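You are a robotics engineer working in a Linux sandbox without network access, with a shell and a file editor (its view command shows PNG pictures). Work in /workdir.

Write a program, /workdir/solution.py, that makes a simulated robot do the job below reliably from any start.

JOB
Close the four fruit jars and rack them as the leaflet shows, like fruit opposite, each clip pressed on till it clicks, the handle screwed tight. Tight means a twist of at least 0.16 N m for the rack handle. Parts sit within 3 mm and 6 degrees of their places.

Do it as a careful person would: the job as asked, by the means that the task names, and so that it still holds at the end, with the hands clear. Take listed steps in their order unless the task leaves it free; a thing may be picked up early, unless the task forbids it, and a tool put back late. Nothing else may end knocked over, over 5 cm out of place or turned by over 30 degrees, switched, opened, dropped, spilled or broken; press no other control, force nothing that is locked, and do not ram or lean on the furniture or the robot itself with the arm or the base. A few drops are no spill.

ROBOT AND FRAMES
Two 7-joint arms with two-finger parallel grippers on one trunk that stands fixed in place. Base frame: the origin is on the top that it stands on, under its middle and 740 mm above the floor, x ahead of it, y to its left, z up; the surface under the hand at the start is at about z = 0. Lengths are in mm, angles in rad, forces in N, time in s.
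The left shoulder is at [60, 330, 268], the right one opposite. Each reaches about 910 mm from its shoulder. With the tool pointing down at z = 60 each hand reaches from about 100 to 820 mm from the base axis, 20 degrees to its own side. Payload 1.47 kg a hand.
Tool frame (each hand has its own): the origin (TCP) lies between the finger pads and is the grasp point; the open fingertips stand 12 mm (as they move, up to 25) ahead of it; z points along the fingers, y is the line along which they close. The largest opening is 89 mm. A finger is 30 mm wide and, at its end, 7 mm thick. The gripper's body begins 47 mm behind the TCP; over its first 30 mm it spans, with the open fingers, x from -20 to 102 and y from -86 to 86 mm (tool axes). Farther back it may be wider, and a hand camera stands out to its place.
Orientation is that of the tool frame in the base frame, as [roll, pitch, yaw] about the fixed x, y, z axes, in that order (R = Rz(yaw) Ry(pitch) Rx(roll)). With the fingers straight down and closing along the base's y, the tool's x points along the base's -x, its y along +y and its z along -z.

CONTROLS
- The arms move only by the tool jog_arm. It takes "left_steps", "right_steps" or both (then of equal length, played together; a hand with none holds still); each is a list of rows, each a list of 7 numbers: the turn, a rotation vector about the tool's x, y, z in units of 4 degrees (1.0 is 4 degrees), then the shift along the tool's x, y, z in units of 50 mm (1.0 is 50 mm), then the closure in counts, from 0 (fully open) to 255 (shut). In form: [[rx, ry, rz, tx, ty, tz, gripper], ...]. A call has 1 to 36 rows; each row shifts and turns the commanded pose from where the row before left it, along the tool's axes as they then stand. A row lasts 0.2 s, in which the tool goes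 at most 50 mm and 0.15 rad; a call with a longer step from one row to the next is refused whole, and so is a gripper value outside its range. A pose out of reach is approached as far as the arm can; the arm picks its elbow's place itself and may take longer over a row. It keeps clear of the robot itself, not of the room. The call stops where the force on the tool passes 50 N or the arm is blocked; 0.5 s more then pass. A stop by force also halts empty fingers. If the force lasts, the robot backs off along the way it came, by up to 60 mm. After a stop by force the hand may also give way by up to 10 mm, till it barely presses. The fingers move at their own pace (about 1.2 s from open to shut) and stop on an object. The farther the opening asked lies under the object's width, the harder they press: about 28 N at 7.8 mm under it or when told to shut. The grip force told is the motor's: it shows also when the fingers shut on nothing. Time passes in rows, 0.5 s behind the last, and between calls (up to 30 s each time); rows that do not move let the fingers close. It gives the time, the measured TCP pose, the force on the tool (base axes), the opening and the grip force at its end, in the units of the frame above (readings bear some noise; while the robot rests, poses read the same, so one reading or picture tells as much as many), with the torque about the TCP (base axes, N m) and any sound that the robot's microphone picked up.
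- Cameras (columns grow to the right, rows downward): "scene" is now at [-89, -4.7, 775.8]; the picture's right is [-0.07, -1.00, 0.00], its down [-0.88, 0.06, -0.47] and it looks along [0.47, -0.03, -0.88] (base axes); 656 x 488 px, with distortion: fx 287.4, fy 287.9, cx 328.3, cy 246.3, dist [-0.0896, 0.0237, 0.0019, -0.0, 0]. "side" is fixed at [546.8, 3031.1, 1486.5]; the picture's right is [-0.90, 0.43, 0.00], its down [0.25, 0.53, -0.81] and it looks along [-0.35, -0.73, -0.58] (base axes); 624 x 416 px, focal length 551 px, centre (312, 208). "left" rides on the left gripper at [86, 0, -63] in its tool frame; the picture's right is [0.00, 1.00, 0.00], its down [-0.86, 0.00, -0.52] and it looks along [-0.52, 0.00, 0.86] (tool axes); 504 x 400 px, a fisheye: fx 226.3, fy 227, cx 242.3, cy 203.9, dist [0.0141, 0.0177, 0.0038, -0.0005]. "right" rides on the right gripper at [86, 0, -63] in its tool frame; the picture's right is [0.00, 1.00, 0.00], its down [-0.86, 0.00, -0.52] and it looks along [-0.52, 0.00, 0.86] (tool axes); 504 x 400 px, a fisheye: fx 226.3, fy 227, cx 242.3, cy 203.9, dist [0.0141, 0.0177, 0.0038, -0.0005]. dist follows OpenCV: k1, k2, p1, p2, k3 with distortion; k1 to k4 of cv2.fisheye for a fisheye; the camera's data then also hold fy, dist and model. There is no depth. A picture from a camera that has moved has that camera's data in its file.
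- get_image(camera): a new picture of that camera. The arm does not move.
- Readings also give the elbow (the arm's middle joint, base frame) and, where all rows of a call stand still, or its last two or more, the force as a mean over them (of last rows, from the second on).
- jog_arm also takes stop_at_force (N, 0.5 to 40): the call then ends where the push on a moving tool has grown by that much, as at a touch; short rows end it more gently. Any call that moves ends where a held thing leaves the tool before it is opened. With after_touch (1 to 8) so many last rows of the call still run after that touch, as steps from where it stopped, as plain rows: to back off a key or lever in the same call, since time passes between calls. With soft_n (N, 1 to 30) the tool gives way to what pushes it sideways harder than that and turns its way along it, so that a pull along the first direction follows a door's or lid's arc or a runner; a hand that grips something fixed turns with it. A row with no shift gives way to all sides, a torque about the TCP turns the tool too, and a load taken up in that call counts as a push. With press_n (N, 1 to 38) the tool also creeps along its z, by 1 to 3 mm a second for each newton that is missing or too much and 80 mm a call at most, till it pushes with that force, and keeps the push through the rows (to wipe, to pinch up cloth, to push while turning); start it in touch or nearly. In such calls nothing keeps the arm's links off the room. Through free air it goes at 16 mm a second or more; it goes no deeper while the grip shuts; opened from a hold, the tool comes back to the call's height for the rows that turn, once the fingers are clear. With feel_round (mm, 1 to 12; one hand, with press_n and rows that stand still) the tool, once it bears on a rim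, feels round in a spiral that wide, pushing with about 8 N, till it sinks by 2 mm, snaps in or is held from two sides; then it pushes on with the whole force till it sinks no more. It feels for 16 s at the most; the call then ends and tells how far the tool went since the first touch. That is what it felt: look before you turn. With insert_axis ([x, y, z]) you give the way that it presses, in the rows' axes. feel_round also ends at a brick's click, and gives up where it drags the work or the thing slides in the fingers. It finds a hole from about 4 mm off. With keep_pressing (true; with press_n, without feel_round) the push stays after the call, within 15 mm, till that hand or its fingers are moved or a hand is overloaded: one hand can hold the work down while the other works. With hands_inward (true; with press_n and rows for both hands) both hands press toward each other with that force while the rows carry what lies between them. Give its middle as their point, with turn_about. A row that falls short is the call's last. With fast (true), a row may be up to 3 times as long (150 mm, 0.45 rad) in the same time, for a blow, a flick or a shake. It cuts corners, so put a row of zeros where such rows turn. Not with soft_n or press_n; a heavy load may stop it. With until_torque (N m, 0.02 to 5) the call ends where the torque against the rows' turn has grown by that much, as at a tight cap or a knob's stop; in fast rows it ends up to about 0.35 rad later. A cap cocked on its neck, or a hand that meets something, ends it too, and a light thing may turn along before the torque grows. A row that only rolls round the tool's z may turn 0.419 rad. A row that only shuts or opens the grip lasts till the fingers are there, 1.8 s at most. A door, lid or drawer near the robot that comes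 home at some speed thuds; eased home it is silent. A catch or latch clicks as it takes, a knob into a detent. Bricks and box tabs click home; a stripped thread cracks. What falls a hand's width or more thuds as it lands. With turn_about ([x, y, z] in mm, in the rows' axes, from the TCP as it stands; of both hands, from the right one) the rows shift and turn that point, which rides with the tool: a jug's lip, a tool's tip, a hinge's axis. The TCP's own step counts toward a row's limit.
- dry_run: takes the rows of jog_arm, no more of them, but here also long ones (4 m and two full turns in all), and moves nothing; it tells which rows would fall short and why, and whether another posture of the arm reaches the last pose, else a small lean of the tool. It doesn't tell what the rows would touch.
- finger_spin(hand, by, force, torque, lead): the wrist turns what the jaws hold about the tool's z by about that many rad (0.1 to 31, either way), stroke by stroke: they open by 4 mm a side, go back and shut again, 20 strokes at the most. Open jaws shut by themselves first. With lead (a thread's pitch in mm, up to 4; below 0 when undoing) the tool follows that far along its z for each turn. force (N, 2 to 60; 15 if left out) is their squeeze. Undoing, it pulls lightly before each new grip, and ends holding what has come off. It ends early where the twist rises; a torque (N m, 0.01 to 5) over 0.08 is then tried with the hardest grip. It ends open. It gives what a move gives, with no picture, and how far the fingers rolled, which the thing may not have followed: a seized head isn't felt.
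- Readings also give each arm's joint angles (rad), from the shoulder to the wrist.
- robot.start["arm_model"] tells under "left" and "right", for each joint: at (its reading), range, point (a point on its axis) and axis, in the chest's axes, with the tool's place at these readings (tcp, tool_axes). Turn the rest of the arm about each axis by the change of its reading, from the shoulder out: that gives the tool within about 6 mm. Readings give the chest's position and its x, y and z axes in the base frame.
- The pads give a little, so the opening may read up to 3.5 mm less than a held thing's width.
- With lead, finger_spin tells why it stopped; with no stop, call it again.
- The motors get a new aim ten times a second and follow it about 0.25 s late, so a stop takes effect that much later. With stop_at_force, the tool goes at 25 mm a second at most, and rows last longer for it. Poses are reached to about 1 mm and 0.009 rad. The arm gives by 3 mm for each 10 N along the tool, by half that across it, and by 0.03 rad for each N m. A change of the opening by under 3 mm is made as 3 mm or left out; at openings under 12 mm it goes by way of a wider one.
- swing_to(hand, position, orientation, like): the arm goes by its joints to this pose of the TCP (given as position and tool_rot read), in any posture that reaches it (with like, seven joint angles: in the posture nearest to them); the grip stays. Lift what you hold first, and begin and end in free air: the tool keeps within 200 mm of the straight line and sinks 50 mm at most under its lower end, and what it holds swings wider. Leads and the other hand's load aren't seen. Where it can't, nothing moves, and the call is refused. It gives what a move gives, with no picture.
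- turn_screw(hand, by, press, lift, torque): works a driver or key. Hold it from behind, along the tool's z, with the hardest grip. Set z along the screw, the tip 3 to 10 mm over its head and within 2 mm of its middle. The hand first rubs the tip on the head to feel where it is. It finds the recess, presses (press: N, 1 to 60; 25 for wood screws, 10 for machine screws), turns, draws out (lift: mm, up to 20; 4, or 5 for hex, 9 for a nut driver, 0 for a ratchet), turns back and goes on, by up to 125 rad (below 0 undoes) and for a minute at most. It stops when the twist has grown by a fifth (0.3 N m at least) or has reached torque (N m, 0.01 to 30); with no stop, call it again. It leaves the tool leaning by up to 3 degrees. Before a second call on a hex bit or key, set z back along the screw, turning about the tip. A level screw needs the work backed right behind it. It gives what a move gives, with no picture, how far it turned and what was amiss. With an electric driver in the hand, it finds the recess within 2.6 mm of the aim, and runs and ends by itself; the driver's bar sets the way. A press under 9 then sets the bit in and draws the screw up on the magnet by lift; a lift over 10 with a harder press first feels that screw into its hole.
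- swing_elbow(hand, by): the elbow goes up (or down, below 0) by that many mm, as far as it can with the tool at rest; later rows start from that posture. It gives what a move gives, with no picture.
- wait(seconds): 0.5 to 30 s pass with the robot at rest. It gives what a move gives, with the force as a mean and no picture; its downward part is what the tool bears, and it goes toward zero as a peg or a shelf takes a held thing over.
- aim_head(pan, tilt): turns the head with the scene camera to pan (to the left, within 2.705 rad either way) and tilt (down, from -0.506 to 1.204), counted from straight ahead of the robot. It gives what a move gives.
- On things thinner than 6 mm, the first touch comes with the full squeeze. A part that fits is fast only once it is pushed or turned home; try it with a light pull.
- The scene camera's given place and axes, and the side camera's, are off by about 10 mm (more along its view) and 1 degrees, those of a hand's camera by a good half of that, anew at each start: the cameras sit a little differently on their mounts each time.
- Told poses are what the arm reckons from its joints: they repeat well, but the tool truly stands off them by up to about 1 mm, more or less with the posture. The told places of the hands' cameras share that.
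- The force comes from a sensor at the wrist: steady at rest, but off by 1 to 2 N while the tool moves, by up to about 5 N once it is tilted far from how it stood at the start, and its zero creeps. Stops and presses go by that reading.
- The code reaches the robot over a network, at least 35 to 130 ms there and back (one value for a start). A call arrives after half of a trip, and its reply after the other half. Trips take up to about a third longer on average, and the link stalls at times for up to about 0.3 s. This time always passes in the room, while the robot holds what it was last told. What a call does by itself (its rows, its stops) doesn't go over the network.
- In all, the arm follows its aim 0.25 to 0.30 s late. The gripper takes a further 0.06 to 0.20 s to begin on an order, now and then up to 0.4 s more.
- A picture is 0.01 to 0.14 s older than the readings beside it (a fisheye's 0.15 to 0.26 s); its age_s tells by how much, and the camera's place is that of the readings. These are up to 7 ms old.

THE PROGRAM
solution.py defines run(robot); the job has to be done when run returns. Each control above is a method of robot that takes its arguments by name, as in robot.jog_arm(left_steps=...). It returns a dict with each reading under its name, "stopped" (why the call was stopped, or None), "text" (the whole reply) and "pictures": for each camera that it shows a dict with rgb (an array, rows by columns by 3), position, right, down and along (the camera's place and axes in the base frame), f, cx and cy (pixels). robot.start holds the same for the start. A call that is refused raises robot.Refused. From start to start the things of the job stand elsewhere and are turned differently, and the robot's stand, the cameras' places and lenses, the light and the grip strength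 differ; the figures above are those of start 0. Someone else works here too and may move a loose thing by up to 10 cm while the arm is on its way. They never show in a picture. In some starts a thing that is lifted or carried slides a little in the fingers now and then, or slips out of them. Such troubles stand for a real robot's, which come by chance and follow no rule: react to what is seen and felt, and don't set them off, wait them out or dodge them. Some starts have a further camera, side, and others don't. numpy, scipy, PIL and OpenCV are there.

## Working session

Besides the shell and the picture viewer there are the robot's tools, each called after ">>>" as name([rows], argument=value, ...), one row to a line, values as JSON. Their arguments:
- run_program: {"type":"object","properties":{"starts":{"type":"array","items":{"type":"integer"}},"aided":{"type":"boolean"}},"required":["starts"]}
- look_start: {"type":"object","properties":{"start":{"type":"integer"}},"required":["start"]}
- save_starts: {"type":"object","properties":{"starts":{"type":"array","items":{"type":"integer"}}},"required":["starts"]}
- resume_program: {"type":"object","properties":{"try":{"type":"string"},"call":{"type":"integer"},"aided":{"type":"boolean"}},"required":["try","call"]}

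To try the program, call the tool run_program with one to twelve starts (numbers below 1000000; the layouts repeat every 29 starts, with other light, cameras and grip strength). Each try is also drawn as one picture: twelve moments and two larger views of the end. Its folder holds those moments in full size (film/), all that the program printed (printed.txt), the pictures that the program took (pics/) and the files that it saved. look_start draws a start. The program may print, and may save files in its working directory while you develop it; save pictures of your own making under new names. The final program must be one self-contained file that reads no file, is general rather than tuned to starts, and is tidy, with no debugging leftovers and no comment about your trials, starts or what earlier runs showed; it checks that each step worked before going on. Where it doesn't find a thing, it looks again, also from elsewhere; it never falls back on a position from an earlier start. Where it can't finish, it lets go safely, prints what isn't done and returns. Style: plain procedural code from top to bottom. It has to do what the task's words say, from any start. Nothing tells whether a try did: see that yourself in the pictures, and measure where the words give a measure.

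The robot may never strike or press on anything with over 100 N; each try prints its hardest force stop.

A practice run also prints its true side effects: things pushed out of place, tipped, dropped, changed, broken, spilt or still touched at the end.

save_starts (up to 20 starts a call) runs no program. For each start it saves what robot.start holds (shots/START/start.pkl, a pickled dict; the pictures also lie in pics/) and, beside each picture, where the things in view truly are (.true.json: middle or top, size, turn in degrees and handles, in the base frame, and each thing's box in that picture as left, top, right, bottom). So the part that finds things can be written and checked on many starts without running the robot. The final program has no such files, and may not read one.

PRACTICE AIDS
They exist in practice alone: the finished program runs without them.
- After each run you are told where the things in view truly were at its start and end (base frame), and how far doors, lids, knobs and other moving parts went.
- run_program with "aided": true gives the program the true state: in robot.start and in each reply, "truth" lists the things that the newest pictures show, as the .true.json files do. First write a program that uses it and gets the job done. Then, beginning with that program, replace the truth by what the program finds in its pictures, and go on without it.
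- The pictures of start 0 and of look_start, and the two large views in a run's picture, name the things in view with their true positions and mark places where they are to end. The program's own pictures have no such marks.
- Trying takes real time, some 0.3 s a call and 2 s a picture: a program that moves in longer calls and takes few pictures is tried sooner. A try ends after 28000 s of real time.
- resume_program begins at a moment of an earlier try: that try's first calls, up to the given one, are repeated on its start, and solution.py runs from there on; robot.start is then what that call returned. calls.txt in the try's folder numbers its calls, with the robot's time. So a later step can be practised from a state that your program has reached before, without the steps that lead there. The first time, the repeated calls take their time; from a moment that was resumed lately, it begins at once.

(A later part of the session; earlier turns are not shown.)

```bash
cd /workdir && cat src/p4_parts.py
```

```text
# ---------------------------------------------------------------- round parts

def greenness(view):
    return view["colour"][..., 1] / -0.2


def paleness(view):
    return view["colour"][..., 2] / -0.2


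def lid_green(view):
    return np.minimum(ramp(view["colour"][..., 1], -0.18, -0.28), ramp(view["colour"][..., 2], -0.6, -0.5))


def cherry_red(view):
    return np.minimum(ramp(view["colour"][..., 1], 0.1, 0.4), ramp(view["colour"][..., 2], -0.02, -0.15))


def plum_yellow(view):
    return np.minimum(ramp(view["colour"][..., 2], 0.15, 0.45), ramp(view["colour"][..., 1], 0.35, 0.2))


def ring_orange(view):
    return np.minimum(ramp(view["colour"][..., 1], 0.12, 0.5), ramp(view["colour"][..., 2], -0.2, -0.08))


def bar_blue(view):
    red, yellow = view["colour"][..., 1], view["colour"][..., 2]
    return np.minimum(ramp(yellow, -0.42, -0.62), ramp(red, -0.18, -0.3))


# Per kind: the colour that gives it away, the height of that, the radii it fills and those it leaves bare.
MARKS = {"cherry": (cherry_red, 62, (0, 17), (33, 46)), "plum": (plum_yellow, 62, (0, 17), (33, 46)),
         "lid": (lid_green, 10, (0, 25), (34, 44)), "ring": (ring_orange, 19, (23, 28), (0, 17))}
# Per kind, its round edges: a colour, whether that lies inside (1) or outside (-1), a weight, and the circles
# (radius, height) of which the edge is the outline (1) or the gap that they leave (-1).
FLANGE = (greenness, 1, 0.4, 1, [(29, 55), (29, 60), (22, 70)])
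MOUTH = [(19.5, 60.5), (19.5, 70)]
RIMS = {"cherry": [FLANGE, (cherry_red, 1, 0.6, -1, MOUTH)],
        "plum": [FLANGE, (plum_yellow, 1, 0.6, -1, MOUTH)],
        "lid": [(greenness, 1, 1.0, 1, [(28.2, 12.7)])],
        "ring": [(ring_orange, 1, 0.5, 1, [(28.8, 1), (28.8, 4)]), (ring_orange, -1, 0.5, -1, [(23.5, 1), (23.5, 4)])],
        "plate": [(paleness, 1, 1.0, 1, [(97, 0), (97, 5)])],
        "foot": [(paleness, 1, 1.0, 1, [(10.5, 12.5)])]}


def spot_round(views, kind):
    """Rough places of the loose parts of a kind, with scores, the likeliest first."""
    colour, height, filled, bare = MARKS[kind]
    grid = bench_grid((-60, 760), (-850, 700), 3, height)
    image = mosaic(views, colour, grid)
    score = (disc_mean(image, 3, *filled) - disc_mean(image, 3, *bare)) * on_bench(grid, 5)
    return peaks(score, grid, 0.2, 30)


def rim_score(views, rims, centre):
    """A function that tells how well these round edges fit the views for rows of (x, y, z)."""
    normals, probes = circle(1, 0, 60), []
    for view in views:
        for colour, inside, weight, outline, circles in rims:
            radii, heights = np.array(circles, float).T
            eye = camera_pose(view)[0] - centre - heights.mean() * UP
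            chosen = (outline * (radii - np.outer((normals @ eye - radii.mean()) / eye[2], heights))).argmax(1)
            edge = normals * radii[chosen, None] + heights[chosen, None] * UP
            blur = np.linalg.norm(eye) / 230
            sides = [np.concatenate([edge + normals * sign * k * blur for k in (1.0, 2.2)]) for sign in (-inside, inside)]
            probes.append((view, colour(view), *sides, weight / len(views)))

    def score(places):
        return sum(weight * mean_seen(np.clip(sample(view, places[:, None] + inner, image)
                                              - sample(view, places[:, None] + outer, image), -0.3, 1))
                   for view, image, inner, outer, weight in probes)

    return score


def best_views(views, centre, count):
    """The views that show what lies about a point best: from near by and with little in the way."""
    hidden = [np.isnan(sample(view, centre + circle(25, 0, 12))[:, 0]).mean() for view in views]
    costs = [np.linalg.norm(view["place"] - centre) * (1 + 2 * share) for view, share in zip(views, hidden)]
    return [views[i] for i in np.argsort(costs) if hidden[i] < 0.7][:count]


def fit_round(views, kind, start, reach, rise=0):
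    """A round part with the middle of its underside within reach of start, and a score for the fit."""
    views = best_views(views, start + 55 * UP * (kind in JARS), 3) or views[:1]
    at, score = best_fit(rim_score(views, RIMS[kind], start), start, (reach, reach, rise), (1.5, 1.5, 3))
    return {"kind": kind, "at": at, "score": score}


def arches(radius, xs, span):
    """Points on top of a jar that lies along x with its flange at x = 0, up to span degrees from its crest."""
    return np.array([(x, 0, 28) + radius * heading(90 + angle)[[2, 0, 1]]
                     for x in xs for angle in range(-span, span + 1, 15)])


def fit_fallen_jar(views, start, reach, spread):
    """A jar on its side near the pose start (its flange's x and y, its mouth's bearing), as a part with a score."""
    views = best_views(views, at_height(start, 30), 3) or views[:1]
    glass = np.r_[arches(28, (-1, 2), 75), arches(22, (6, 9), 45)]
    beside = np.r_[arches(26, (-6, -8, -16), 45), [(x, y, 28) for x in (-2, 0, 2) for y in (-35, -33, 33, 35)],
                   arches(24, (26,), 60)]
    body = arches(24, (-15, -25, -35, -45), 45)
    images = [(view, np.clip(greenness(view), 0, 1), ramp(np.linalg.norm(view["colour"][..., 1:], axis=-1), 0.08, 0.2))
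              for view in views]

    def score(poses):
        seen = lambda view, points, image: mean_seen(sample(view, laid_out(points, poses), image))
        return sum(seen(view, glass, green) - seen(view, beside, green) + 0.4 * (seen(view, body, strange) - 1)
                   for view, green, strange in images) / len(views)

    best, fit = best_fit(score, start, (reach, reach, spread), (3, 3, 10))
    yellow = np.concatenate([sample(view, laid_out(body, best[None])[0])[:, 2] for view in views])
    return {"kind": JARS[int((yellow > 0.05).mean() > 0.15)], "at": at_height(best, 0), "yaw": best[2],
            "standing": False, "score": fit}


def spot_fallen_jars(views):
    """The jars that lie on their sides, the clearest first."""
    grid = bench_grid((-60, 760), (-850, 700), 3, 46)
    glass = disc_mean(mosaic(views, greenness, grid), 3, 0, 9)
    places = [place for place, _ in peaks(glass * on_bench(grid), grid, 0.4, 21)
              if all(apart(place, part["at"]) > (100 if part["kind"] == "rack" else 36) for part in world["parts"])]
    jars = [fit_fallen_jar(views, at_height(place, 0), 15, 180) for place in places[:25]]
    upright = lambda jar: fit_round(views, jar["kind"], jar["at"] - 18 * heading(jar["yaw"]), 15)["score"] > 0.4
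    return sorted((jar for jar in jars if jar["score"] > 0.5 and not upright(jar)), key=lambda jar: -jar["score"])


# ---------------------------------------------------------------- straight edges: the clips and the board

LIGHT_AND_WARMTH = np.array([(1, 0), (0, 0.5), (0, 1)], np.float32)


def edge_field(views, grid):
    """Per grid cell, how clearly edges run there in the views, with their doubled angle, as a complex number."""
    step = grid[1, 0, 0] - grid[0, 0, 0]
    total, weights = np.zeros(grid.shape[:2], np.complex64), np.zeros(grid.shape[:2], np.float32)
    for view in views:
        offset = camera_pose(view)[0] - grid
        distance = np.linalg.norm(offset, axis=-1)
        image = cv2.GaussianBlur(sample(view, grid) @ LIGHT_AND_WARMTH, (0, 0), 0.5 / step)
        slope = (cv2.Sobel(image, -1, 0, 1) + 1j * cv2.Sobel(image, -1, 1, 0)) / (8 * step)
        size = np.linalg.norm(slope, axis=-1) + 1e-6
        weight = np.isfinite(size) * np.minimum(230 / distance, 1.2) ** 3 * (offset[..., 2] / distance) ** 2
        total += weight * np.nan_to_num((slope ** 2).sum(-1) * (1 / (size * (size + 0.03))))
        weights += weight
    return ndimage.gaussian_filter(total / np.maximum(weights, 0.4), 0.7 / step)


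def strokes(corners, z, mirrored=True):
    """A bent line as strokes: their points about 2 mm apart, and the doubled angle of their normal."""
    result = []
    for side in (1, -1) if mirrored else (1,):
        line = np.array([(side * x, y, z) for x, y in corners], float)
        for a, b in zip(line, line[1:]):
            count = max(int(apart(a, b) / 2), 2)
            result.append((a + (np.arange(count)[:, None] + 0.5) / count * (b - a),
                           -np.exp(2j * np.radians(bearing(b - a)))))
    return result


# A clip's own frame: its length along x. Lying, its hump points along y from the top plate at y = 0.
CLIP_LYING = strokes([(0, 13), (6.7, 12.5), (6.7, 0), (29.5, 0), (29.8, -26)], 16)
CLIP_STANDING = (strokes([(7, 8), (29.5, 8), (29.5, -8), (7, -8)], 29)
                 + strokes([(0, 8), (6.7, 8), (6.7, -8), (0, -8)], 41.5))
BOARD_EDGE = strokes([(85, 92), (85, -128), (0, -128)], 8) + strokes([(20, 92), (85, 92)], 8)


def stroke_score(views, model, centre, reach, step, lift=0):
    """A function that tells how well the strokes fit the views for rows of (x, y, yaw)."""
    xs, ys = (centre[0] - reach, centre[0] + reach), (centre[1] - reach, centre[1] + reach)
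    fields = {z: edge_field(views, bench_grid(xs, ys, step, z + lift)) for z in {p[0, 2] for p, _ in model}}
    lengths = np.sqrt([len(points) for points, _ in model])

    def score(poses):
        fits = []
        for points, normal in model:
            cells = (laid_out(points, poses)[..., :2] - (xs[0], ys[0])) / step
            edges = ndimage.map_coordinates(fields[points[0, 2]], cells.transpose(2, 0, 1), order=1).mean(1)
            fits.append((edges * np.conj(normal * np.exp(2j * np.radians(poses[:, 2])))).real)
        fits = np.array(fits)
        mean = lengths @ fits / lengths.sum()
        return 0.4 * mean + 0.6 * lengths @ np.minimum(fits, mean) / lengths.sum()

    return score


def spot_strokes(views, model, grid, yaws):
    """Poses (x, y, yaw) at which the strokes may lie in the grid, the likeliest first."""
    step = grid[1, 0, 0] - grid[0, 0, 0]
    heights = {points[0, 2] for points, _ in model}
    fields = {z: edge_field(views, grid + z * UP) for z in heights}
    half, scores = int(45 / step), []
    for yaw in yaws:
        score = 0
        for z in heights:
            kernel = np.zeros((2 * half + 1, 2 * half + 1), np.complex64)
            for points, normal in model:
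                cells = np.round(points @ turn(UP, yaw).T / step).astype(int) + half
                if points[0, 2] == z:
                    np.add.at(kernel, (cells[:, 0], cells[:, 1]), normal * np.exp(2j * np.radians(yaw)))
            score += sum(cv2.filter2D(part(fields[z]).copy(), -1, part(kernel).copy()) for part in (np.real, np.imag))
        scores.append(score / sum(len(points) for points, _ in model))
    best = np.max(scores, 0) * on_bench(grid, -15) * (np.linalg.norm(grid - world["rack"]["at"], axis=-1) > 100)
    cells = np.dstack([grid[..., :2], np.array(yaws)[np.argmax(scores, 0)]])
    return [cell for cell, _ in peaks(best, cells, 0.08, 10)]


def fit_clip(views, start, standing, reach, lift=0):
    """A clip near the pose start (x, y, yaw) and that far above the bench, as a part with a score."""
    near = best_views(views, at_height(start, lift + 16), 4) or views[:1]
    score = stroke_score(near, CLIP_STANDING if standing else CLIP_LYING, start, 50 + reach, 0.6, lift)
    best, fit = best_fit(score, start, (reach, reach, 2 * reach), (1.5, 1.5, 3))
    return {"kind": "clip", "at": at_height(best, lift), "yaw": best[2], "standing": standing, "score": fit}


def clip_middle(clip):
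    return clip["at"] - (0 if clip["standing"] else 7.5) * heading(clip["yaw"] + 90)


def spot_clips(views, xs, ys, lifts):
    """The clips that lie or stand within these bounds and at these heights, the clearest first."""
    found = []
    for lift in lifts:
        for standing, model, yaws in ((False, CLIP_LYING, range(0, 360, 6)), (True, CLIP_STANDING, range(0, 180, 6))):
            starts = spot_strokes(views, model, bench_grid(xs, ys, 1.5, lift), yaws)
            found += [fit_clip(views, start, standing, 3.1, lift) for start in starts[:16]]
    clips = []
    for clip in sorted(found, key=lambda clip: -clip["score"]):
        if all(apart(clip_middle(clip), clip_middle(known)) > 30 for known in clips):
            clips.append(clip)
    return clips


def fit_board(views, rings):
    """The board that four rings lie on in a square, as a part; None where they don't."""
    places = np.array([ring["at"] for ring in rings])
    if len(places) != 4 or np.ptp(np.linalg.norm(places - places.mean(0), axis=1)) > 15:
        return None
    middle = places.mean(0)
    yaw = np.degrees(np.angle(-(((places - middle) @ (1, 1j, 0)) ** 4).sum())) / 4
    score = stroke_score(views, BOARD_EDGE, middle, 175, 1.5)
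    fits = [best_fit(score, (*middle[:2], yaw + quarter), (4, 4, 0), (2, 2, 2), 1) for quarter in range(0, 360, 90)]
    best, _ = max(fits, key=lambda fit: fit[1])
    return {"kind": "board", "at": at_height(best, 0), "yaw": best[2]}


# ---------------------------------------------------------------- the handle

def blue_blob(view, near, reach):
    """The blue bar in the level plane through near: its middle there and its bearing, or None."""
    grid = bench_grid((near[0] - reach, near[0] + reach), (near[1] - reach, near[1] + reach), 0.7, near[2])
    blue = sample(view, grid, bar_blue(view))
    labels, count = ndimage.label(ndimage.binary_closing(blue > 0.4, iterations=3))
    if not count:
        return None
    blob = ndimage.binary_fill_holes(labels == np.bincount(labels.ravel())[1:].argmax() + 1)
    fringe = ndimage.binary_dilation(blob, iterations=2)
    cut = np.isnan(blue[fringe]).sum() > 25 or fringe.sum() > fringe[1:-1, 1:-1].sum()
    if cut or not 650 < blob.sum() * 0.49 < 2300:
        return None
    return grid[blob].mean(0), bearing(np.linalg.eigh(np.cov(grid[blob][:, :2].T))[1][:, 1])


def spot_handle(views):
    """The handle as a part, whether it lies or stands; None if the views don't show it."""
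    found = []
    for height in (10, 25, 60, 100, HANDLE_LENGTH):
        grid = bench_grid((-60, 760), (-850, 700), 3, height)
        blue = mean_seen(np.array([sample(view, grid, bar_blue(view)) for view in views]), 0, 2 / len(views))
        found += peaks(disc_mean(blue, 3, 0, 20) * on_bench(grid, -25), grid, 0.15, 40)[:2]
    for place, _ in sorted(found, key=lambda peak: -peak[1]):
        handle = fit_handle(views, place)
        if handle and handle["score"] > 0.12:
            return handle
    return None


def fit_handle(views, near):
    """The handle with its bar near that point, as a part; None unless two views show the bar."""
    blobs = [(view, blue_blob(view, near, 70)) for view in views]
    blobs = [(view, camera_pose(view)[0], *blob) for view, blob in blobs if blob]
    blobs = sorted(blobs, key=lambda blob: np.linalg.norm(blob[1] - near))[:4]
    if len(blobs) < 2:
        return None
    across = [(np.eye(3) - np.outer(unit(p - eye), unit(p - eye))) / np.sum((p - eye) ** 2) for _, eye, p, _ in blobs]
    steady = np.diag([0, 0, 2e-8])
    bar = np.linalg.solve(sum(across) + steady, sum(a @ blob[1] for a, blob in zip(across, blobs)) + steady @ near)
    handle = {"kind": "handle", "at": bar, "yaw": blobs[0][3], "standing": bar[2] > HANDLE_LENGTH - 10, "score": 1.0}
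    if handle["standing"]:
        return {**handle, "at": at_height(bar, HANDLE_LENGTH), "stem": -UP}
    lengths = np.arange(14, HANDLE_LENGTH - 1, 2.5)
    radii = np.where(lengths > HANDLE_LENGTH - 14, 10.5, 5)[:, None]

    def score(angles):
        yaw, pitch = np.radians(angles.T)
        stems = np.c_[np.cos(yaw) * np.cos(pitch), np.sin(yaw) * np.cos(pitch), np.sin(pitch)][:, None]
        line, total = bar + lengths[:, None] * stems, 0
        for view, eye, _, _ in blobs:
            sides, pale = unit(np.cross(stems, eye - line)), paleness(view)
            for sign in (-1, 1):
                inner, outer = (sample(view, line + sign * sides * (radii + k), pale) for k in (-1.6, 1.6))
                total += mean_seen(np.clip(inner - outer, -0.5, 1))
        return total / (2 * len(blobs)) - (line[:, -1, 2] < 5)

    fits = [best_fit(score, (handle["yaw"] + side, 0), (12, 30), (1.5, 1.5)) for side in (-90, 90)]
    (yaw, pitch), fit = max(fits, key=lambda fit: fit[1])
    return {**handle, "stem": heading(yaw) * np.cos(np.radians(pitch)) + UP * np.sin(np.radians(pitch)), "score": fit}


# ---------------------------------------------------------------- what is in the way

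def posts_of(part):
    """Upright cylinders (x, y, radius, top) that hold a part."""
    kind, (x, y, z) = part["kind"], part["at"]
    if kind == "rack":
        return [(x, y, 97, 19), (x, y, 11, STUD_TOP)] + [
            (*socket[:2], 29, SEATS[stack[-1]] + HEIGHTS[stack[-1]])
            for socket, stack in zip(sockets(), part["stacks"]) if stack]
    if kind == "board":
        return [(*(part["at"] + 96 * heading(part["yaw"] - 90))[:2], 5, 22)]
    if kind == "clip":
        model = CLIP_STANDING if part["standing"] else CLIP_LYING
        points = np.concatenate([points[::2] for points, _ in model]) @ turn(UP, part["yaw"]).T + part["at"]
        return [(px, py, 2.5, top) for px, py, top in points]
    if kind == "handle":
        bar = [(part["at"] + k * heading(part["yaw"]), 10) for k in range(-21, 22, 7)]
        stem = [(part["at"] + k * part["stem"], 6 if k < 120 else 12) for k in range(14, 130, 7)]
        return [(p[0], p[1], radius, p[2] + radius) for p, radius in bar + stem]
    if not part.get("standing", True):
        middles = np.array([(along, side, 0) for along in (-45, -23, -1) for side in (-15, 15)])
        return [(px, py, 16, 58) for px, py, _ in part["at"] + middles @ turn(UP, part["yaw"]).T]
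    return [(x, y, 29, z + HEIGHTS[kind])]


def solids_of(part):
    """The board and its rails as boxes, each the rows (normal, offset) of its faces."""
    if part["kind"] != "board":
        return []
    normals = np.array([heading(part["yaw"] + quarter) for quarter in range(0, 360, 90)] + [UP])
    boxes = [(85, 92, 85, 128, 8)] + [(76, y + 4, 76, 4 - y, 16) for y in (-61, -29, 29, 61)]
    return [np.c_[normals, normals @ part["at"] + box] for box in boxes]


def bare_wood(view):
    """1 where a view shows the plain bench, 0 where it shows anything else."""
    light, red, yellow = cv2.split(cv2.GaussianBlur(np.nan_to_num(view["colour"]), (0, 0), 1.0))
    slope = np.hypot(cv2.Sobel(light, -1, 1, 0), cv2.Sobel(light, -1, 0, 1)) / 8
    thing = ((np.abs(red - 0.015) > 0.145) | (np.abs(yellow - 0.035) > 0.185) | (slope > 0.05)).astype(np.uint8)
    thing = cv2.morphologyEx(thing, cv2.MORPH_CLOSE, cv2.getStructuringElement(cv2.MORPH_ELLIPSE, (11, 11)))
    blank = cv2.dilate(np.isnan(view["colour"][..., 0]).astype(np.uint8), np.ones((9, 9))) > 0
    return np.where(blank, np.nan, 1 - thing).astype(np.float32)


def map_clutter(views, slack):
    """Carve out of the space over the bench all that some view sees through; the rest is clutter."""
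    grid = bench_grid(*CLUTTER_AREA, CELL)
    corner, heights = grid[0, 0, :2], np.arange(CELL / 2, 290, CELL)
    bare, hidden = (np.zeros((len(heights), *grid.shape[:2]), np.float32) for _ in range(2))
    posts = np.concatenate([FIXED_POSTS] + [posts_of(part) for part in world["parts"]])
    for view in views:
        eye = camera_pose(view)[0]
        image = sample(view, grid, bare_wood(view))
        image[ndimage.binary_dilation(image < 0.7, np.ones((2 * slack + 1,) * 2))] = 0
        known = ~on_bench(grid, 8) | (np.linalg.norm(grid - eye, axis=-1) > 1.9 * eye[2])
        for x, y, radius, top in posts:
            for scale in eye[2] / (eye[2] - np.linspace(0, min(top, eye[2] - 60), int(top / 20) + 2)):
                middle = eye[:2] + ((x, y) - eye[:2]) * scale
                known |= np.linalg.norm(grid[..., :2] - middle, axis=-1) < radius * scale + 8 + 2 * CELL * slack
        for planes in [planes for part in world["parts"] for planes in solids_of(part)]:
            known |= (grid @ planes[:4, :3].T - planes[:4, 3]).max(-1) < 14 + 2 * CELL * slack
        image[known & ~(image > 0.7)] = np.nan
        for level, z in enumerate(heights[heights < eye[2] - 40]):
            scale = eye[2] / (eye[2] - z)
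            row, column = (corner - eye[:2]) * (scale - 1) / CELL
            seen = cv2.warpAffine(image, np.array([[scale, 0, column], [0, scale, row]]), image.shape[::-1],
                                  flags=cv2.INTER_NEAREST | cv2.WARP_INVERSE_MAP, borderValue=np.nan)
            bare[level] += seen > 0.7
            hidden[level] += seen <= 0.7
    solid = (hidden >= 3) & (bare <= 0.15 * hidden) & on_bench(grid, 8)
    labels, _ = ndimage.label(ndimage.binary_dilation(solid), np.ones((3, 3, 3)))
    solid &= np.isin(labels, np.flatnonzero(np.bincount(labels[0].ravel()) >= 25))
    world["heights"] = (solid * (heights[:, None, None] + CELL / 2)).max(0)
    clear_clutter([])


def clear_clutter(parts):
    """Drop low clutter that has turned out to be these parts, and work out the distances to the rest."""
    grid, heights = bench_grid(*CLUTTER_AREA, CELL), world["heights"]
    for part in parts:
        for x, y, radius, top in posts_of(part):
            heights[(np.linalg.norm(grid[..., :2] - (x, y), axis=-1) < radius + 28) & (heights < top + 70)] = 0
    free = np.arange(0, 360, CELL) > heights[..., None] - 1e-3
    free[0, 0, 0] = False
    world["clutter"] = (ndimage.distance_transform_edt(free) * CELL - CELL / 2).astype(np.float32)
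```

```bash
cd /workdir && cat src/p5_survey.py src/p7_job.py
```

```text
# ---------------------------------------------------------------- looking about

def other(hand):
    return HANDS[hand == "left"]


def park(hand):
    """Lean an arm back with its hand high up, turned outward as far as there is room, out of the other's way."""
    rests = np.array([(outward, -1.1, 0, 1.5, 0, 1.6, 0) for outward in (0.9, 0.5, 0.25, 0)])
    roomy = travel_gaps(hand, rests).min(1) > 25
    rest = rests[roomy][0] if roomy.any() else rests[-1]
    p, r, _, _ = forward(hand, rest)
    travel(hand, rest, p[0], r[0])
    state[hand]["rest"] = rest


def take_turn(hand):
    """Let this hand be the one that works; the other one rests."""
    if state["working"] != hand:
        park(other(hand))
        state["working"] = hand


def about(yaw, spread, cost=0.0):
    return [(yaw + change, cost + abs(change) / 40) for change in range(-spread, spread + 1, 20)]


def look_at(hand, target, distance, yaws, tilts=(10, 0, 20)):
    """A view of the target from about that far, in a list; empty where the arm can't get there."""
    take_turn(hand)
    options = []
    for yaw, yaw_cost in yaws:
        for rank, tilt in enumerate(tilts):
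            r = turn(UP, yaw) @ DOWN @ turn((0, 1, 0), tilt)
            options.append({"p": np.array(target) - r @ (distance * SIGHT_LINE + CAMERA_AT), "r": r, "back": 0 * UP,
                            "opening": reading(hand, "grip_width"), "cost": yaw_cost + 0.7 * rank})
    try:
        hover_at(hand, rank_poses(hand, options, least=12), "a viewpoint")
    except Trouble:
        return []
    return [take_view(hand)]


def look_round(hand, target, distance):
    """Views of a place from three sides."""
    return [blank_leaflets(view) for yaw in (180, 60, -60)
            for view in look_at(hand, target + 30 * heading(yaw), distance, about(yaw, 40), (10, 0, 20, -20, -35))]


def overview():
    """Views of the bench from above everything on it, each hand taking its own half."""
    far = 130 - world["bench"]["edge"]
    spots = {"left": [(240, 420), (430, 400), (430, 130), (230, 130)],
             "right": [(200, far), (500, far), (430, -130), (230, -130)]}
    views = []
    for hand in HANDS:
        grip(hand, OPEN)
        for x, y in spots[hand]:
            views += look_at(hand, (x, y, 0), 440, about(180, 60) + about(0, 60, 0.5))
    return views


def calibrate(hand):
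    """Look at the empty rack from all round, and so learn how the hand's camera sits."""
    rack, views = world["rack"], []
    for yaw, aside, distance, tilts in ((180, 60, 230, (10, 20)), (110, -70, 260, (0, 10)), (30, 0, 200, (20, 10)),
                                        (-50, 70, 260, (0, 10)), (-120, -50, 220, (20, 10))):
        views += look_at(hand, rack["at"] + aside * heading(yaw + 90), distance, about(yaw, 40), tilts + (-20, -35))
    if not views:
        raise Trouble("the rack is out of this hand's sight")
    found, _ = fit_holes(views[0], (*rack["at"][:2], 0), (25, 25, 45))
    for _ in range(2):
        state[hand]["mount"], found, misfit = fit_mount(views, found)
    if misfit > 0.6:
        state[hand]["mount"] = np.zeros(6)
        raise Trouble("the views of the rack don't agree")
    rack.update(at=at_height(found, 0), yaw=found[2])
    return views


# ---------------------------------------------------------------- keeping track of the parts

def parts_of(kind):
    return [part for part in world["parts"] if part["kind"] == kind]


def forget(*parts):
    world["parts"] = [known for known in world["parts"] if not any(known is part for part in parts)]


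def still_needed(kind):
    return (2 if kind in JARS else 4) - sum(stack.count(kind) for stack in world["rack"]["stacks"])


def in_rack(part):
    return any(apart(part["at"], socket) < 35 and stack for socket, stack in zip(sockets(), world["rack"]["stacks"]))


def find_rounds(views, kind):
    """The loose round parts of a kind that the views show, the clearest first."""
    found = []
    for place, _ in spot_round(views, kind)[:9]:
        part = fit_round(views, kind, at_height(place, 0), 8)
        raised = fit_round(views, kind, at_height(place, 15), 8, 9)
        if raised["score"] > part["score"] + (0 if kind == "ring" else 0.1):
            part = raised
        if part["score"] > 0.25 and not in_rack(part) and all(apart(part["at"], f["at"]) > 30 for f in found):
            found.append(part)
    found.sort(key=lambda part: -part["score"])
    if kind in JARS and sum(part["score"] > 0.4 for part in found) < still_needed(kind):
        for jar in [jar for jar in spot_fallen_jars(views) if jar["kind"] == kind][:1]:
            found = [jar] + [part for part in found if apart(part["at"], jar["at"]) > 50]
    return found[:still_needed(kind)]


def take_stock(views):
    """Work out anew from views of the whole bench where the loose parts, bar the clips, and the clutter are."""
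    views = [blank_leaflets(view) for view in views]
    forget(*(part for kind in (*MARKS, "handle") for part in parts_of(kind)))
    for kind in MARKS:
        world["parts"] += find_rounds(views, kind)
    found = [spot_handle(views)] + ([] if parts_of("board") else [fit_board(views, parts_of("ring"))])
    world["parts"] += [part for part in found if part]
    map_clutter(views, 0)


def see_rack(views, reach):
    """Refit the rack's pose near where it was; tells whether the views show it there."""
    rack = world["rack"]
    plate = rim_score(views, RIMS["plate"], rack["at"])
    centre, clear = best_fit(plate, rack["at"], (reach, reach, 0), (2, 2, 2), 1)
    if clear < 0.2:
        return False
    empty = [hole for k, stack in enumerate(rack["stacks"]) if not stack for hole in HOLES[5 * k:5 * k + 5]]
    holes = [hole_score(view, np.array(empty)) for view in views if empty]
    tops = [(k, stack[:3][-1]) for k, stack in enumerate(rack["stacks"]) if stack]
    rims = [(at_height(SOCKETS[k], SEATS[kind])[None], rim_score(views, RIMS[kind], sockets()[k])) for k, kind in tops]

    def score(poses):
        return (plate(poses * (1, 1, 0)) + sum(fit(poses) for fit in holes) * len(empty) / 10 / len(views)
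                + sum(fit(laid_out(seat, poses)[:, 0]) for seat, fit in rims) / 4)

    best, _ = best_fit(score, (*centre[:2], rack["yaw"]), (2, 2, 2 * reach), (1, 1, 2))
    before = np.array([*rack["at"][:2], rack["yaw"]])
    if np.abs(best - before).max() < 3:
        best = (best + before) / 2
    rack.update(at=at_height(best, 0), yaw=best[2])
    return True


def find_rack(views):
    """Put the rack where these views show it, wherever that is."""
    place = spot_rack(views)
    if place is None:
        raise Trouble("the rack doesn't show")
    world["rack"]["at"] = at_height(place, 0)


def survey():
    """Map the room, find the rack, learn how the cameras sit, and find the parts."""
    views = overview()
    map_room(views)
    find_rack(views)
    map_clutter([blank_leaflets({**view, "colour": view["colour"].copy()}) for view in views], 1)
    calibrate("right")
    try:
        calibrate("left")
    except Trouble as trouble:
        print(f"Going on without the left hand: {trouble}.")
    map_room(views)
    take_stock(views)
    search_for("clip", False)


def survey_clips(xs, ys, lifts):
    """Look closely at a stretch of the bench for the clips, which hardly show from afar."""
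    views = []
    for row, y in enumerate(np.linspace(*ys, int((ys[1] - ys[0]) / 190) + 2)):
        for x in np.linspace(*xs, int((xs[1] - xs[0]) / 200) + 2)[::(-1) ** row]:
            if on_bench(np.array([x, y, 0]), -40):
                views += look_at("right" if y < 150 else "left", (x, y, 0), 230, [(a, 0) for a in range(0, 360, 30)])
    note_clips([blank_leaflets(view) for view in views], (xs[0] - 170, xs[1] + 170), (ys[0] - 120, ys[1] + 150), lifts)


def note_clips(views, xs, ys, lifts):
    """Add the clips that the views show within these bounds to the known parts."""
    for clip in spot_clips(views, xs, ys, lifts):
        known = [apart(clip_middle(clip), clip_middle(part)) < 30 for part in parts_of("clip")]
        if clip["score"] > 0.34 and not any(known) and len(known) < still_needed("clip"):
            world["parts"].append(clip)
    clear_clutter(parts_of("clip"))


def search_for(kind, thorough):
    """Look for loose parts of a kind where none is known."""
    if kind != "clip":
        views = overview()
        if not see_rack(best_views(views, world["rack"]["at"], 3), 10):
            find_rack(views)
        take_stock(views)
        return
    survey_clips((170, 540), (90 - world["bench"]["edge"], -100), (0, 8, 16) if thorough else (0,))
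    if thorough:
        survey_clips((170, 500), (80, 400), (0,))


def search_near(kind, place):
    """Look round a place for a part that is no longer where it was."""
    views = look_round(state["working"], at_height(place, 0), 240 if kind == "clip" else 330)
    if views and kind == "clip":
        note_clips(views, (place[0] - 170, place[0] + 170), (place[1] - 170, place[1] + 170), (0, 8, 16))
    elif views:
        found = [spot_handle(views)] if kind == "handle" else find_rounds(views, kind)
        for part in found:
            if part and apart(part["at"], place) < 250 and all(
                    apart(part["at"], known["at"]) > 30 for known in parts_of(kind)):
                world["parts"].append(part)
                clear_clutter([part])


# ---------------------------------------------------------------- the steps of the job

def without_load(view):
    """A copy of a view in which the thing in the fingers is blanked out."""
    p, r = view["pose"]
    centres, radii = place_balls(state[view["hand"]]["load"]["balls"], p[None], r[None])
    colour = view["colour"].copy()
    colour[covered(view, centres[0], radii + 2)] = np.nan
    return {**view, "colour": colour}


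def bring_to_rack(hand, kind, socket, extra_cost=lambda q: 0):
    """Bring the load over its place in the rack, and return that place as it is seen from there."""
    for _ in range(3):
        before = world["rack"]["at"]
        number = carry_to(hand, rack_places(kind, socket), "the rack", extra_cost)
        view = without_load(take_view(hand))
        if not see_rack([view], 10):
            views = [without_load(view) for view in look_round(hand, before, 380)]
            find_rack(views)
            see_rack(views, 20)
        elif apart(before, world["rack"]["at"]) < 6:
            at, rot, _ = rack_places(kind, socket)[number]
            if kind in ("ring", "lid", "clip"):
                top = world["rack"]["stacks"][socket][-1]
                seen = fit_round([view], top, at_height(at, SEATS[top]), 4.6)
                at = at + 0.75 * at_height(seen["at"] - at, 0) * (seen["score"] > 0.3)
            return at, rot
    raise Trouble("the rack doesn't stay put")


def check_seat(hand, kind, at):
    """See that a round part sits where it was put; if it doesn't, it counts as loose again."""
    def sits(views):
        seen = fit_round(views, kind, at, 6)
        return seen["score"] > (0.25 if kind in JARS else 0.4) and apart(seen["at"], at) < 3.5

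    if sits([take_view(hand)]):
        return
    views = look_round(hand, at, 220)
    if not views or sits(views):
        return
    part = fit_round(views, kind, at + 6 * UP, 15, 9)
    if part["score"] < 0.25:
        miss(kind, at, "doesn't show in its place")
    world["parts"].append({**part, "tries": -1})
    raise Trouble(f"the {kind} doesn't sit right")


def add_round(kind, socket):
    """Put a jar into a socket, or a ring or a lid onto the jar in it."""
    hand = fetch(kind, socket)
    at, rot = bring_to_rack(hand, kind, socket)
    if kind != "ring":
        seat_load(hand, at, rot, 1.6)
    elif touch_down(hand, at, rot, 14) > 5:
        raise Trouble("something is in the ring's way")
    let_go(hand, 17 if kind == "ring" else 72)
    check_seat(hand, kind, at_height(at, SEATS[kind]))
    world["rack"]["stacks"][socket].append(kind)


def press_home(hand, rest, across):
    """Press the clip down until it clicks; if it doesn't, nudge it sideways and press again."""
    state["heard"] = False
    for nudge in (1.5, -3, 4.5, -6, 3):
        for _ in range(40):
            push = np.array(reading(hand, "force")) - rest
            stopped = shift(hand, at_height(0.15 * push, -1.5 if push[2] < 38 else -0.7))["stopped"]
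            if state["heard"] or stopped or push[2] > 45:
                break
        glide(hand, pose(hand)[0])
        if state["heard"]:
            return
        shift(hand, nudge * across)
    holds = shift(hand, 7 * UP, step=2.0)[f"{hand}_force"][2] < rest[2] - 1.4
    if not holds:
        raise Trouble("the clip doesn't click")
    feel(hand, -9 * UP, 5)


def add_clip(kind, socket):
    """Press a clip onto the lid in a socket, lying the way the leaflet shows."""
    hand = fetch(kind, socket)
    at, rot = bring_to_rack(hand, kind, socket)
    rest = np.array(reading(hand, "force"))
    if not any(touch_down(hand, at + aside * rot[:, 0], rot, 42) < 20 for aside in (0, 2.5, -2.5, 5, -5)):
        raise Trouble("the clip won't go over the lid")
    press_home(hand, rest, rot[:, 1])
    world["rack"]["stacks"][socket].append(kind)
    let_go(hand, 30)


def wrist_room(hand, q):
    """How many degrees the tool can still turn clockwise, seen from above, on the wrist alone."""
    arm = state[hand]["arm"]
    return float(np.degrees(2.75 - q[6] * np.sign(arm["axes"][6] @ arm["tool"][:, 2])))


def spin(hand, degrees, step=8.0, **options):
    """Turn the tool clockwise about the handle's axis; tells whether the turn was stopped."""
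    (p, r), pivot = state[hand]["aim"], world["pivot"]
    n = int(np.ceil(abs(degrees) / step))
    rows = [[*(-UP @ r * degrees / n / 4).tolist(), 0, 0, 0, counts(state[hand]["opening"])]] * n
    reply = command("jog_arm", **{f"{hand}_steps": rows}, turn_about=(at_height(pivot - p, 0) @ r).tolist(), **options)
    swung = turn(UP, -degrees)
    state[hand]["aim"] = (at_height(pivot + swung @ (p - pivot), pose(hand)[0][2]), swung @ r)
    if reply["stopped"]:
        state[hand]["aim"] = pose(hand)
    return bool(reply["stopped"])


def see_foot(hand):
    """Work out from the place of its foot how the handle leans in the fingers."""
    load, (p, r) = state[hand]["load"], pose(hand)
    foot = fit_round([take_view(hand)], "foot", p + r @ load["at"], 6)
    if foot["score"] > 0.4:
        at, bar = (foot["at"] - p) @ r, load["at"] + HANDLE_LENGTH * load["rot"][:, 2]
        lean = Rotation.align_vectors([unit(bar * (1, 0, 1) - at)], [load["rot"][:, 2]])[0].as_matrix()
        state[hand]["load"] = seated(load, at, lean @ load["rot"])


def start_handle():
    """Set the handle on the stud in the rack's middle, and turn it until it has taken the thread."""
    hand = fetch("handle", None)
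    see_foot(hand)
    at, rot = bring_to_rack(hand, "handle", None, lambda q: abs(wrist_room(hand, q) - 300) / 30)
    hanging = reading(hand, "force")[2]
    seat_load(hand, at, rot, 1.3)
    p, r = state[hand]["aim"]
    world["pivot"] = p + r @ state[hand]["load"]["at"]
    spin(hand, min(280, wrist_room(hand, joints(hand))), press_n=4, until_torque=0.09)
    rest = state[hand]["aim"][0]
    if not any(shift(hand, UP)[f"{hand}_force"][2] < hanging - 3.5 for _ in range(6)):
        raise Trouble("the handle hasn't taken the thread")
    glide(hand, rest)
    state[hand]["load"] = state["retreat"] = None
    world["handle"] = "started"


def screw_down(hand):
    """Turn the handle half a turn at a grip until it is tight."""
    for _ in range(12):
        grip(hand, 86)
        slack, (p, r) = reading(hand, "moment")[2], pose(hand)
        glide(hand, at_height(world["pivot"], p[2]), turn(UP, bearing(-r[:, 0])) @ DOWN)
        if wrist_room(hand, joints(hand)) < 150:
            spin(hand, -180)
        settle(hand, at_height(world["pivot"], p[2]), state[hand]["aim"][1])
        if abs(grip(hand, 0) - 18.4) > 3.5:
            world["handle"] = "loose"
            let_go(hand, 86)
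            miss("handle", world["pivot"], "has come off the stud")
        if spin(hand, min(180, wrist_room(hand, joints(hand))), 5.0, press_n=4, until_torque=0.09):
            for _ in range(14):
                spin(hand, 3, press_n=6)
                if reading(hand, "moment")[2] - slack >= 0.24:
                    return
    raise Trouble("the handle doesn't come tight")


def add_handle():
    if world["handle"] == "loose":
        start_handle()
    hand = state["working"]
    screw_down(hand)
    world["handle"] = "tight"
    p, r = pose(hand)
    world["parts"].append(part_at("handle", at_height(p, 17), turn(UP, bearing(r[:, 0]))))
    let_go(hand, 60)


# ---------------------------------------------------------------- the job

def recover():
    """Get the working hand free and empty, with what it held set down, and look for what is missing."""
    hand = state["working"]
    state[hand]["aim"] = pose(hand)
    if state["retreat"] is not None:
        retreat, state["retreat"] = state["retreat"], None
        glide(hand, retreat, step=12.0)
    load = state[hand]["load"]
    if load:
        p, r = pose(hand)
        part = part_at(load["kind"], p + r @ load["at"], r @ load["rot"])
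        set_down(hand, free_spots(part, part["standing"]))
    if state["missing"]:
        missing, state["missing"] = state["missing"], None
        grip(hand, OPEN)
        search_near(*missing)


def persist(step, *arguments):
    """Do a step, starting it over when something goes wrong; tells whether it got done."""
    for attempt in range(9):
        try:
            if attempt:
                recover()
            step(*arguments)
            return True
        except (Trouble, Missing, ArithmeticError, LookupError, ValueError) as trouble:
            print(f"Starting a step over: {trouble}.")
    return False


def begin(robot):
    """Take over the robot's state, and get a first idea of the room from the pictures at the start."""
    state.update(robot=robot, reading=robot.start, working=None, retreat=None, missing=None, heard=False)
    for hand in HANDS:
        state[hand] = {"arm": load_arm(robot.start, hand), "aim": pose(hand), "rest": joints(hand),
                       "opening": OPEN, "load": None, "mount": np.zeros(6), "refused": []}
    map_room([make_view(hand, robot.start["pictures"][hand]) for hand in HANDS])
    rack = {"kind": "rack", "at": np.array([300.0, -150, 0]), "yaw": 0.0, "stacks": [[], [], [], []]}
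    world.update({"rack": rack, "parts": [rack], "handle": "loose", "failed grips": [],
                  "heights": np.full(bench_grid(*CLUTTER_AREA, CELL).shape[:2], 150.0)})
    clear_clutter([])


def assemble():
    """Work through the leaflet's steps, up to one that can't be done."""
    for layer, kinds in enumerate(LAYERS):
        for socket, kind in enumerate(kinds):
            if len(world["rack"]["stacks"][socket]) == layer:
                if not persist(add_clip if kind == "clip" else add_round, kind, socket):
                    return
    persist(add_handle)


def stand_down():
    """Put down whatever is still held, open the fingers and take the hand clear."""
    hand = state["working"]
    state["missing"] = None
    if not persist(recover) and state[hand]["load"]:
        for _ in range(8):
            if feel(hand, -70 * UP, 3):
                break
    if state[hand]["load"] or world["handle"] == "started":
        let_go(hand, 80)
    park(hand)


def run(robot):
    begin(robot)
    if persist(survey):
        assemble()
    persist(stand_down)
    for layer, kinds in enumerate(LAYERS):
        lacking = sum(len(stack) <= layer for stack in world["rack"]["stacks"])
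        if lacking:
            print(f"Not done: {lacking} of the {kinds[0] if layer else 'jar'}s not in place.")
    if world["handle"] != "tight":
        print("Not done: the handle not screwed tight.")
```

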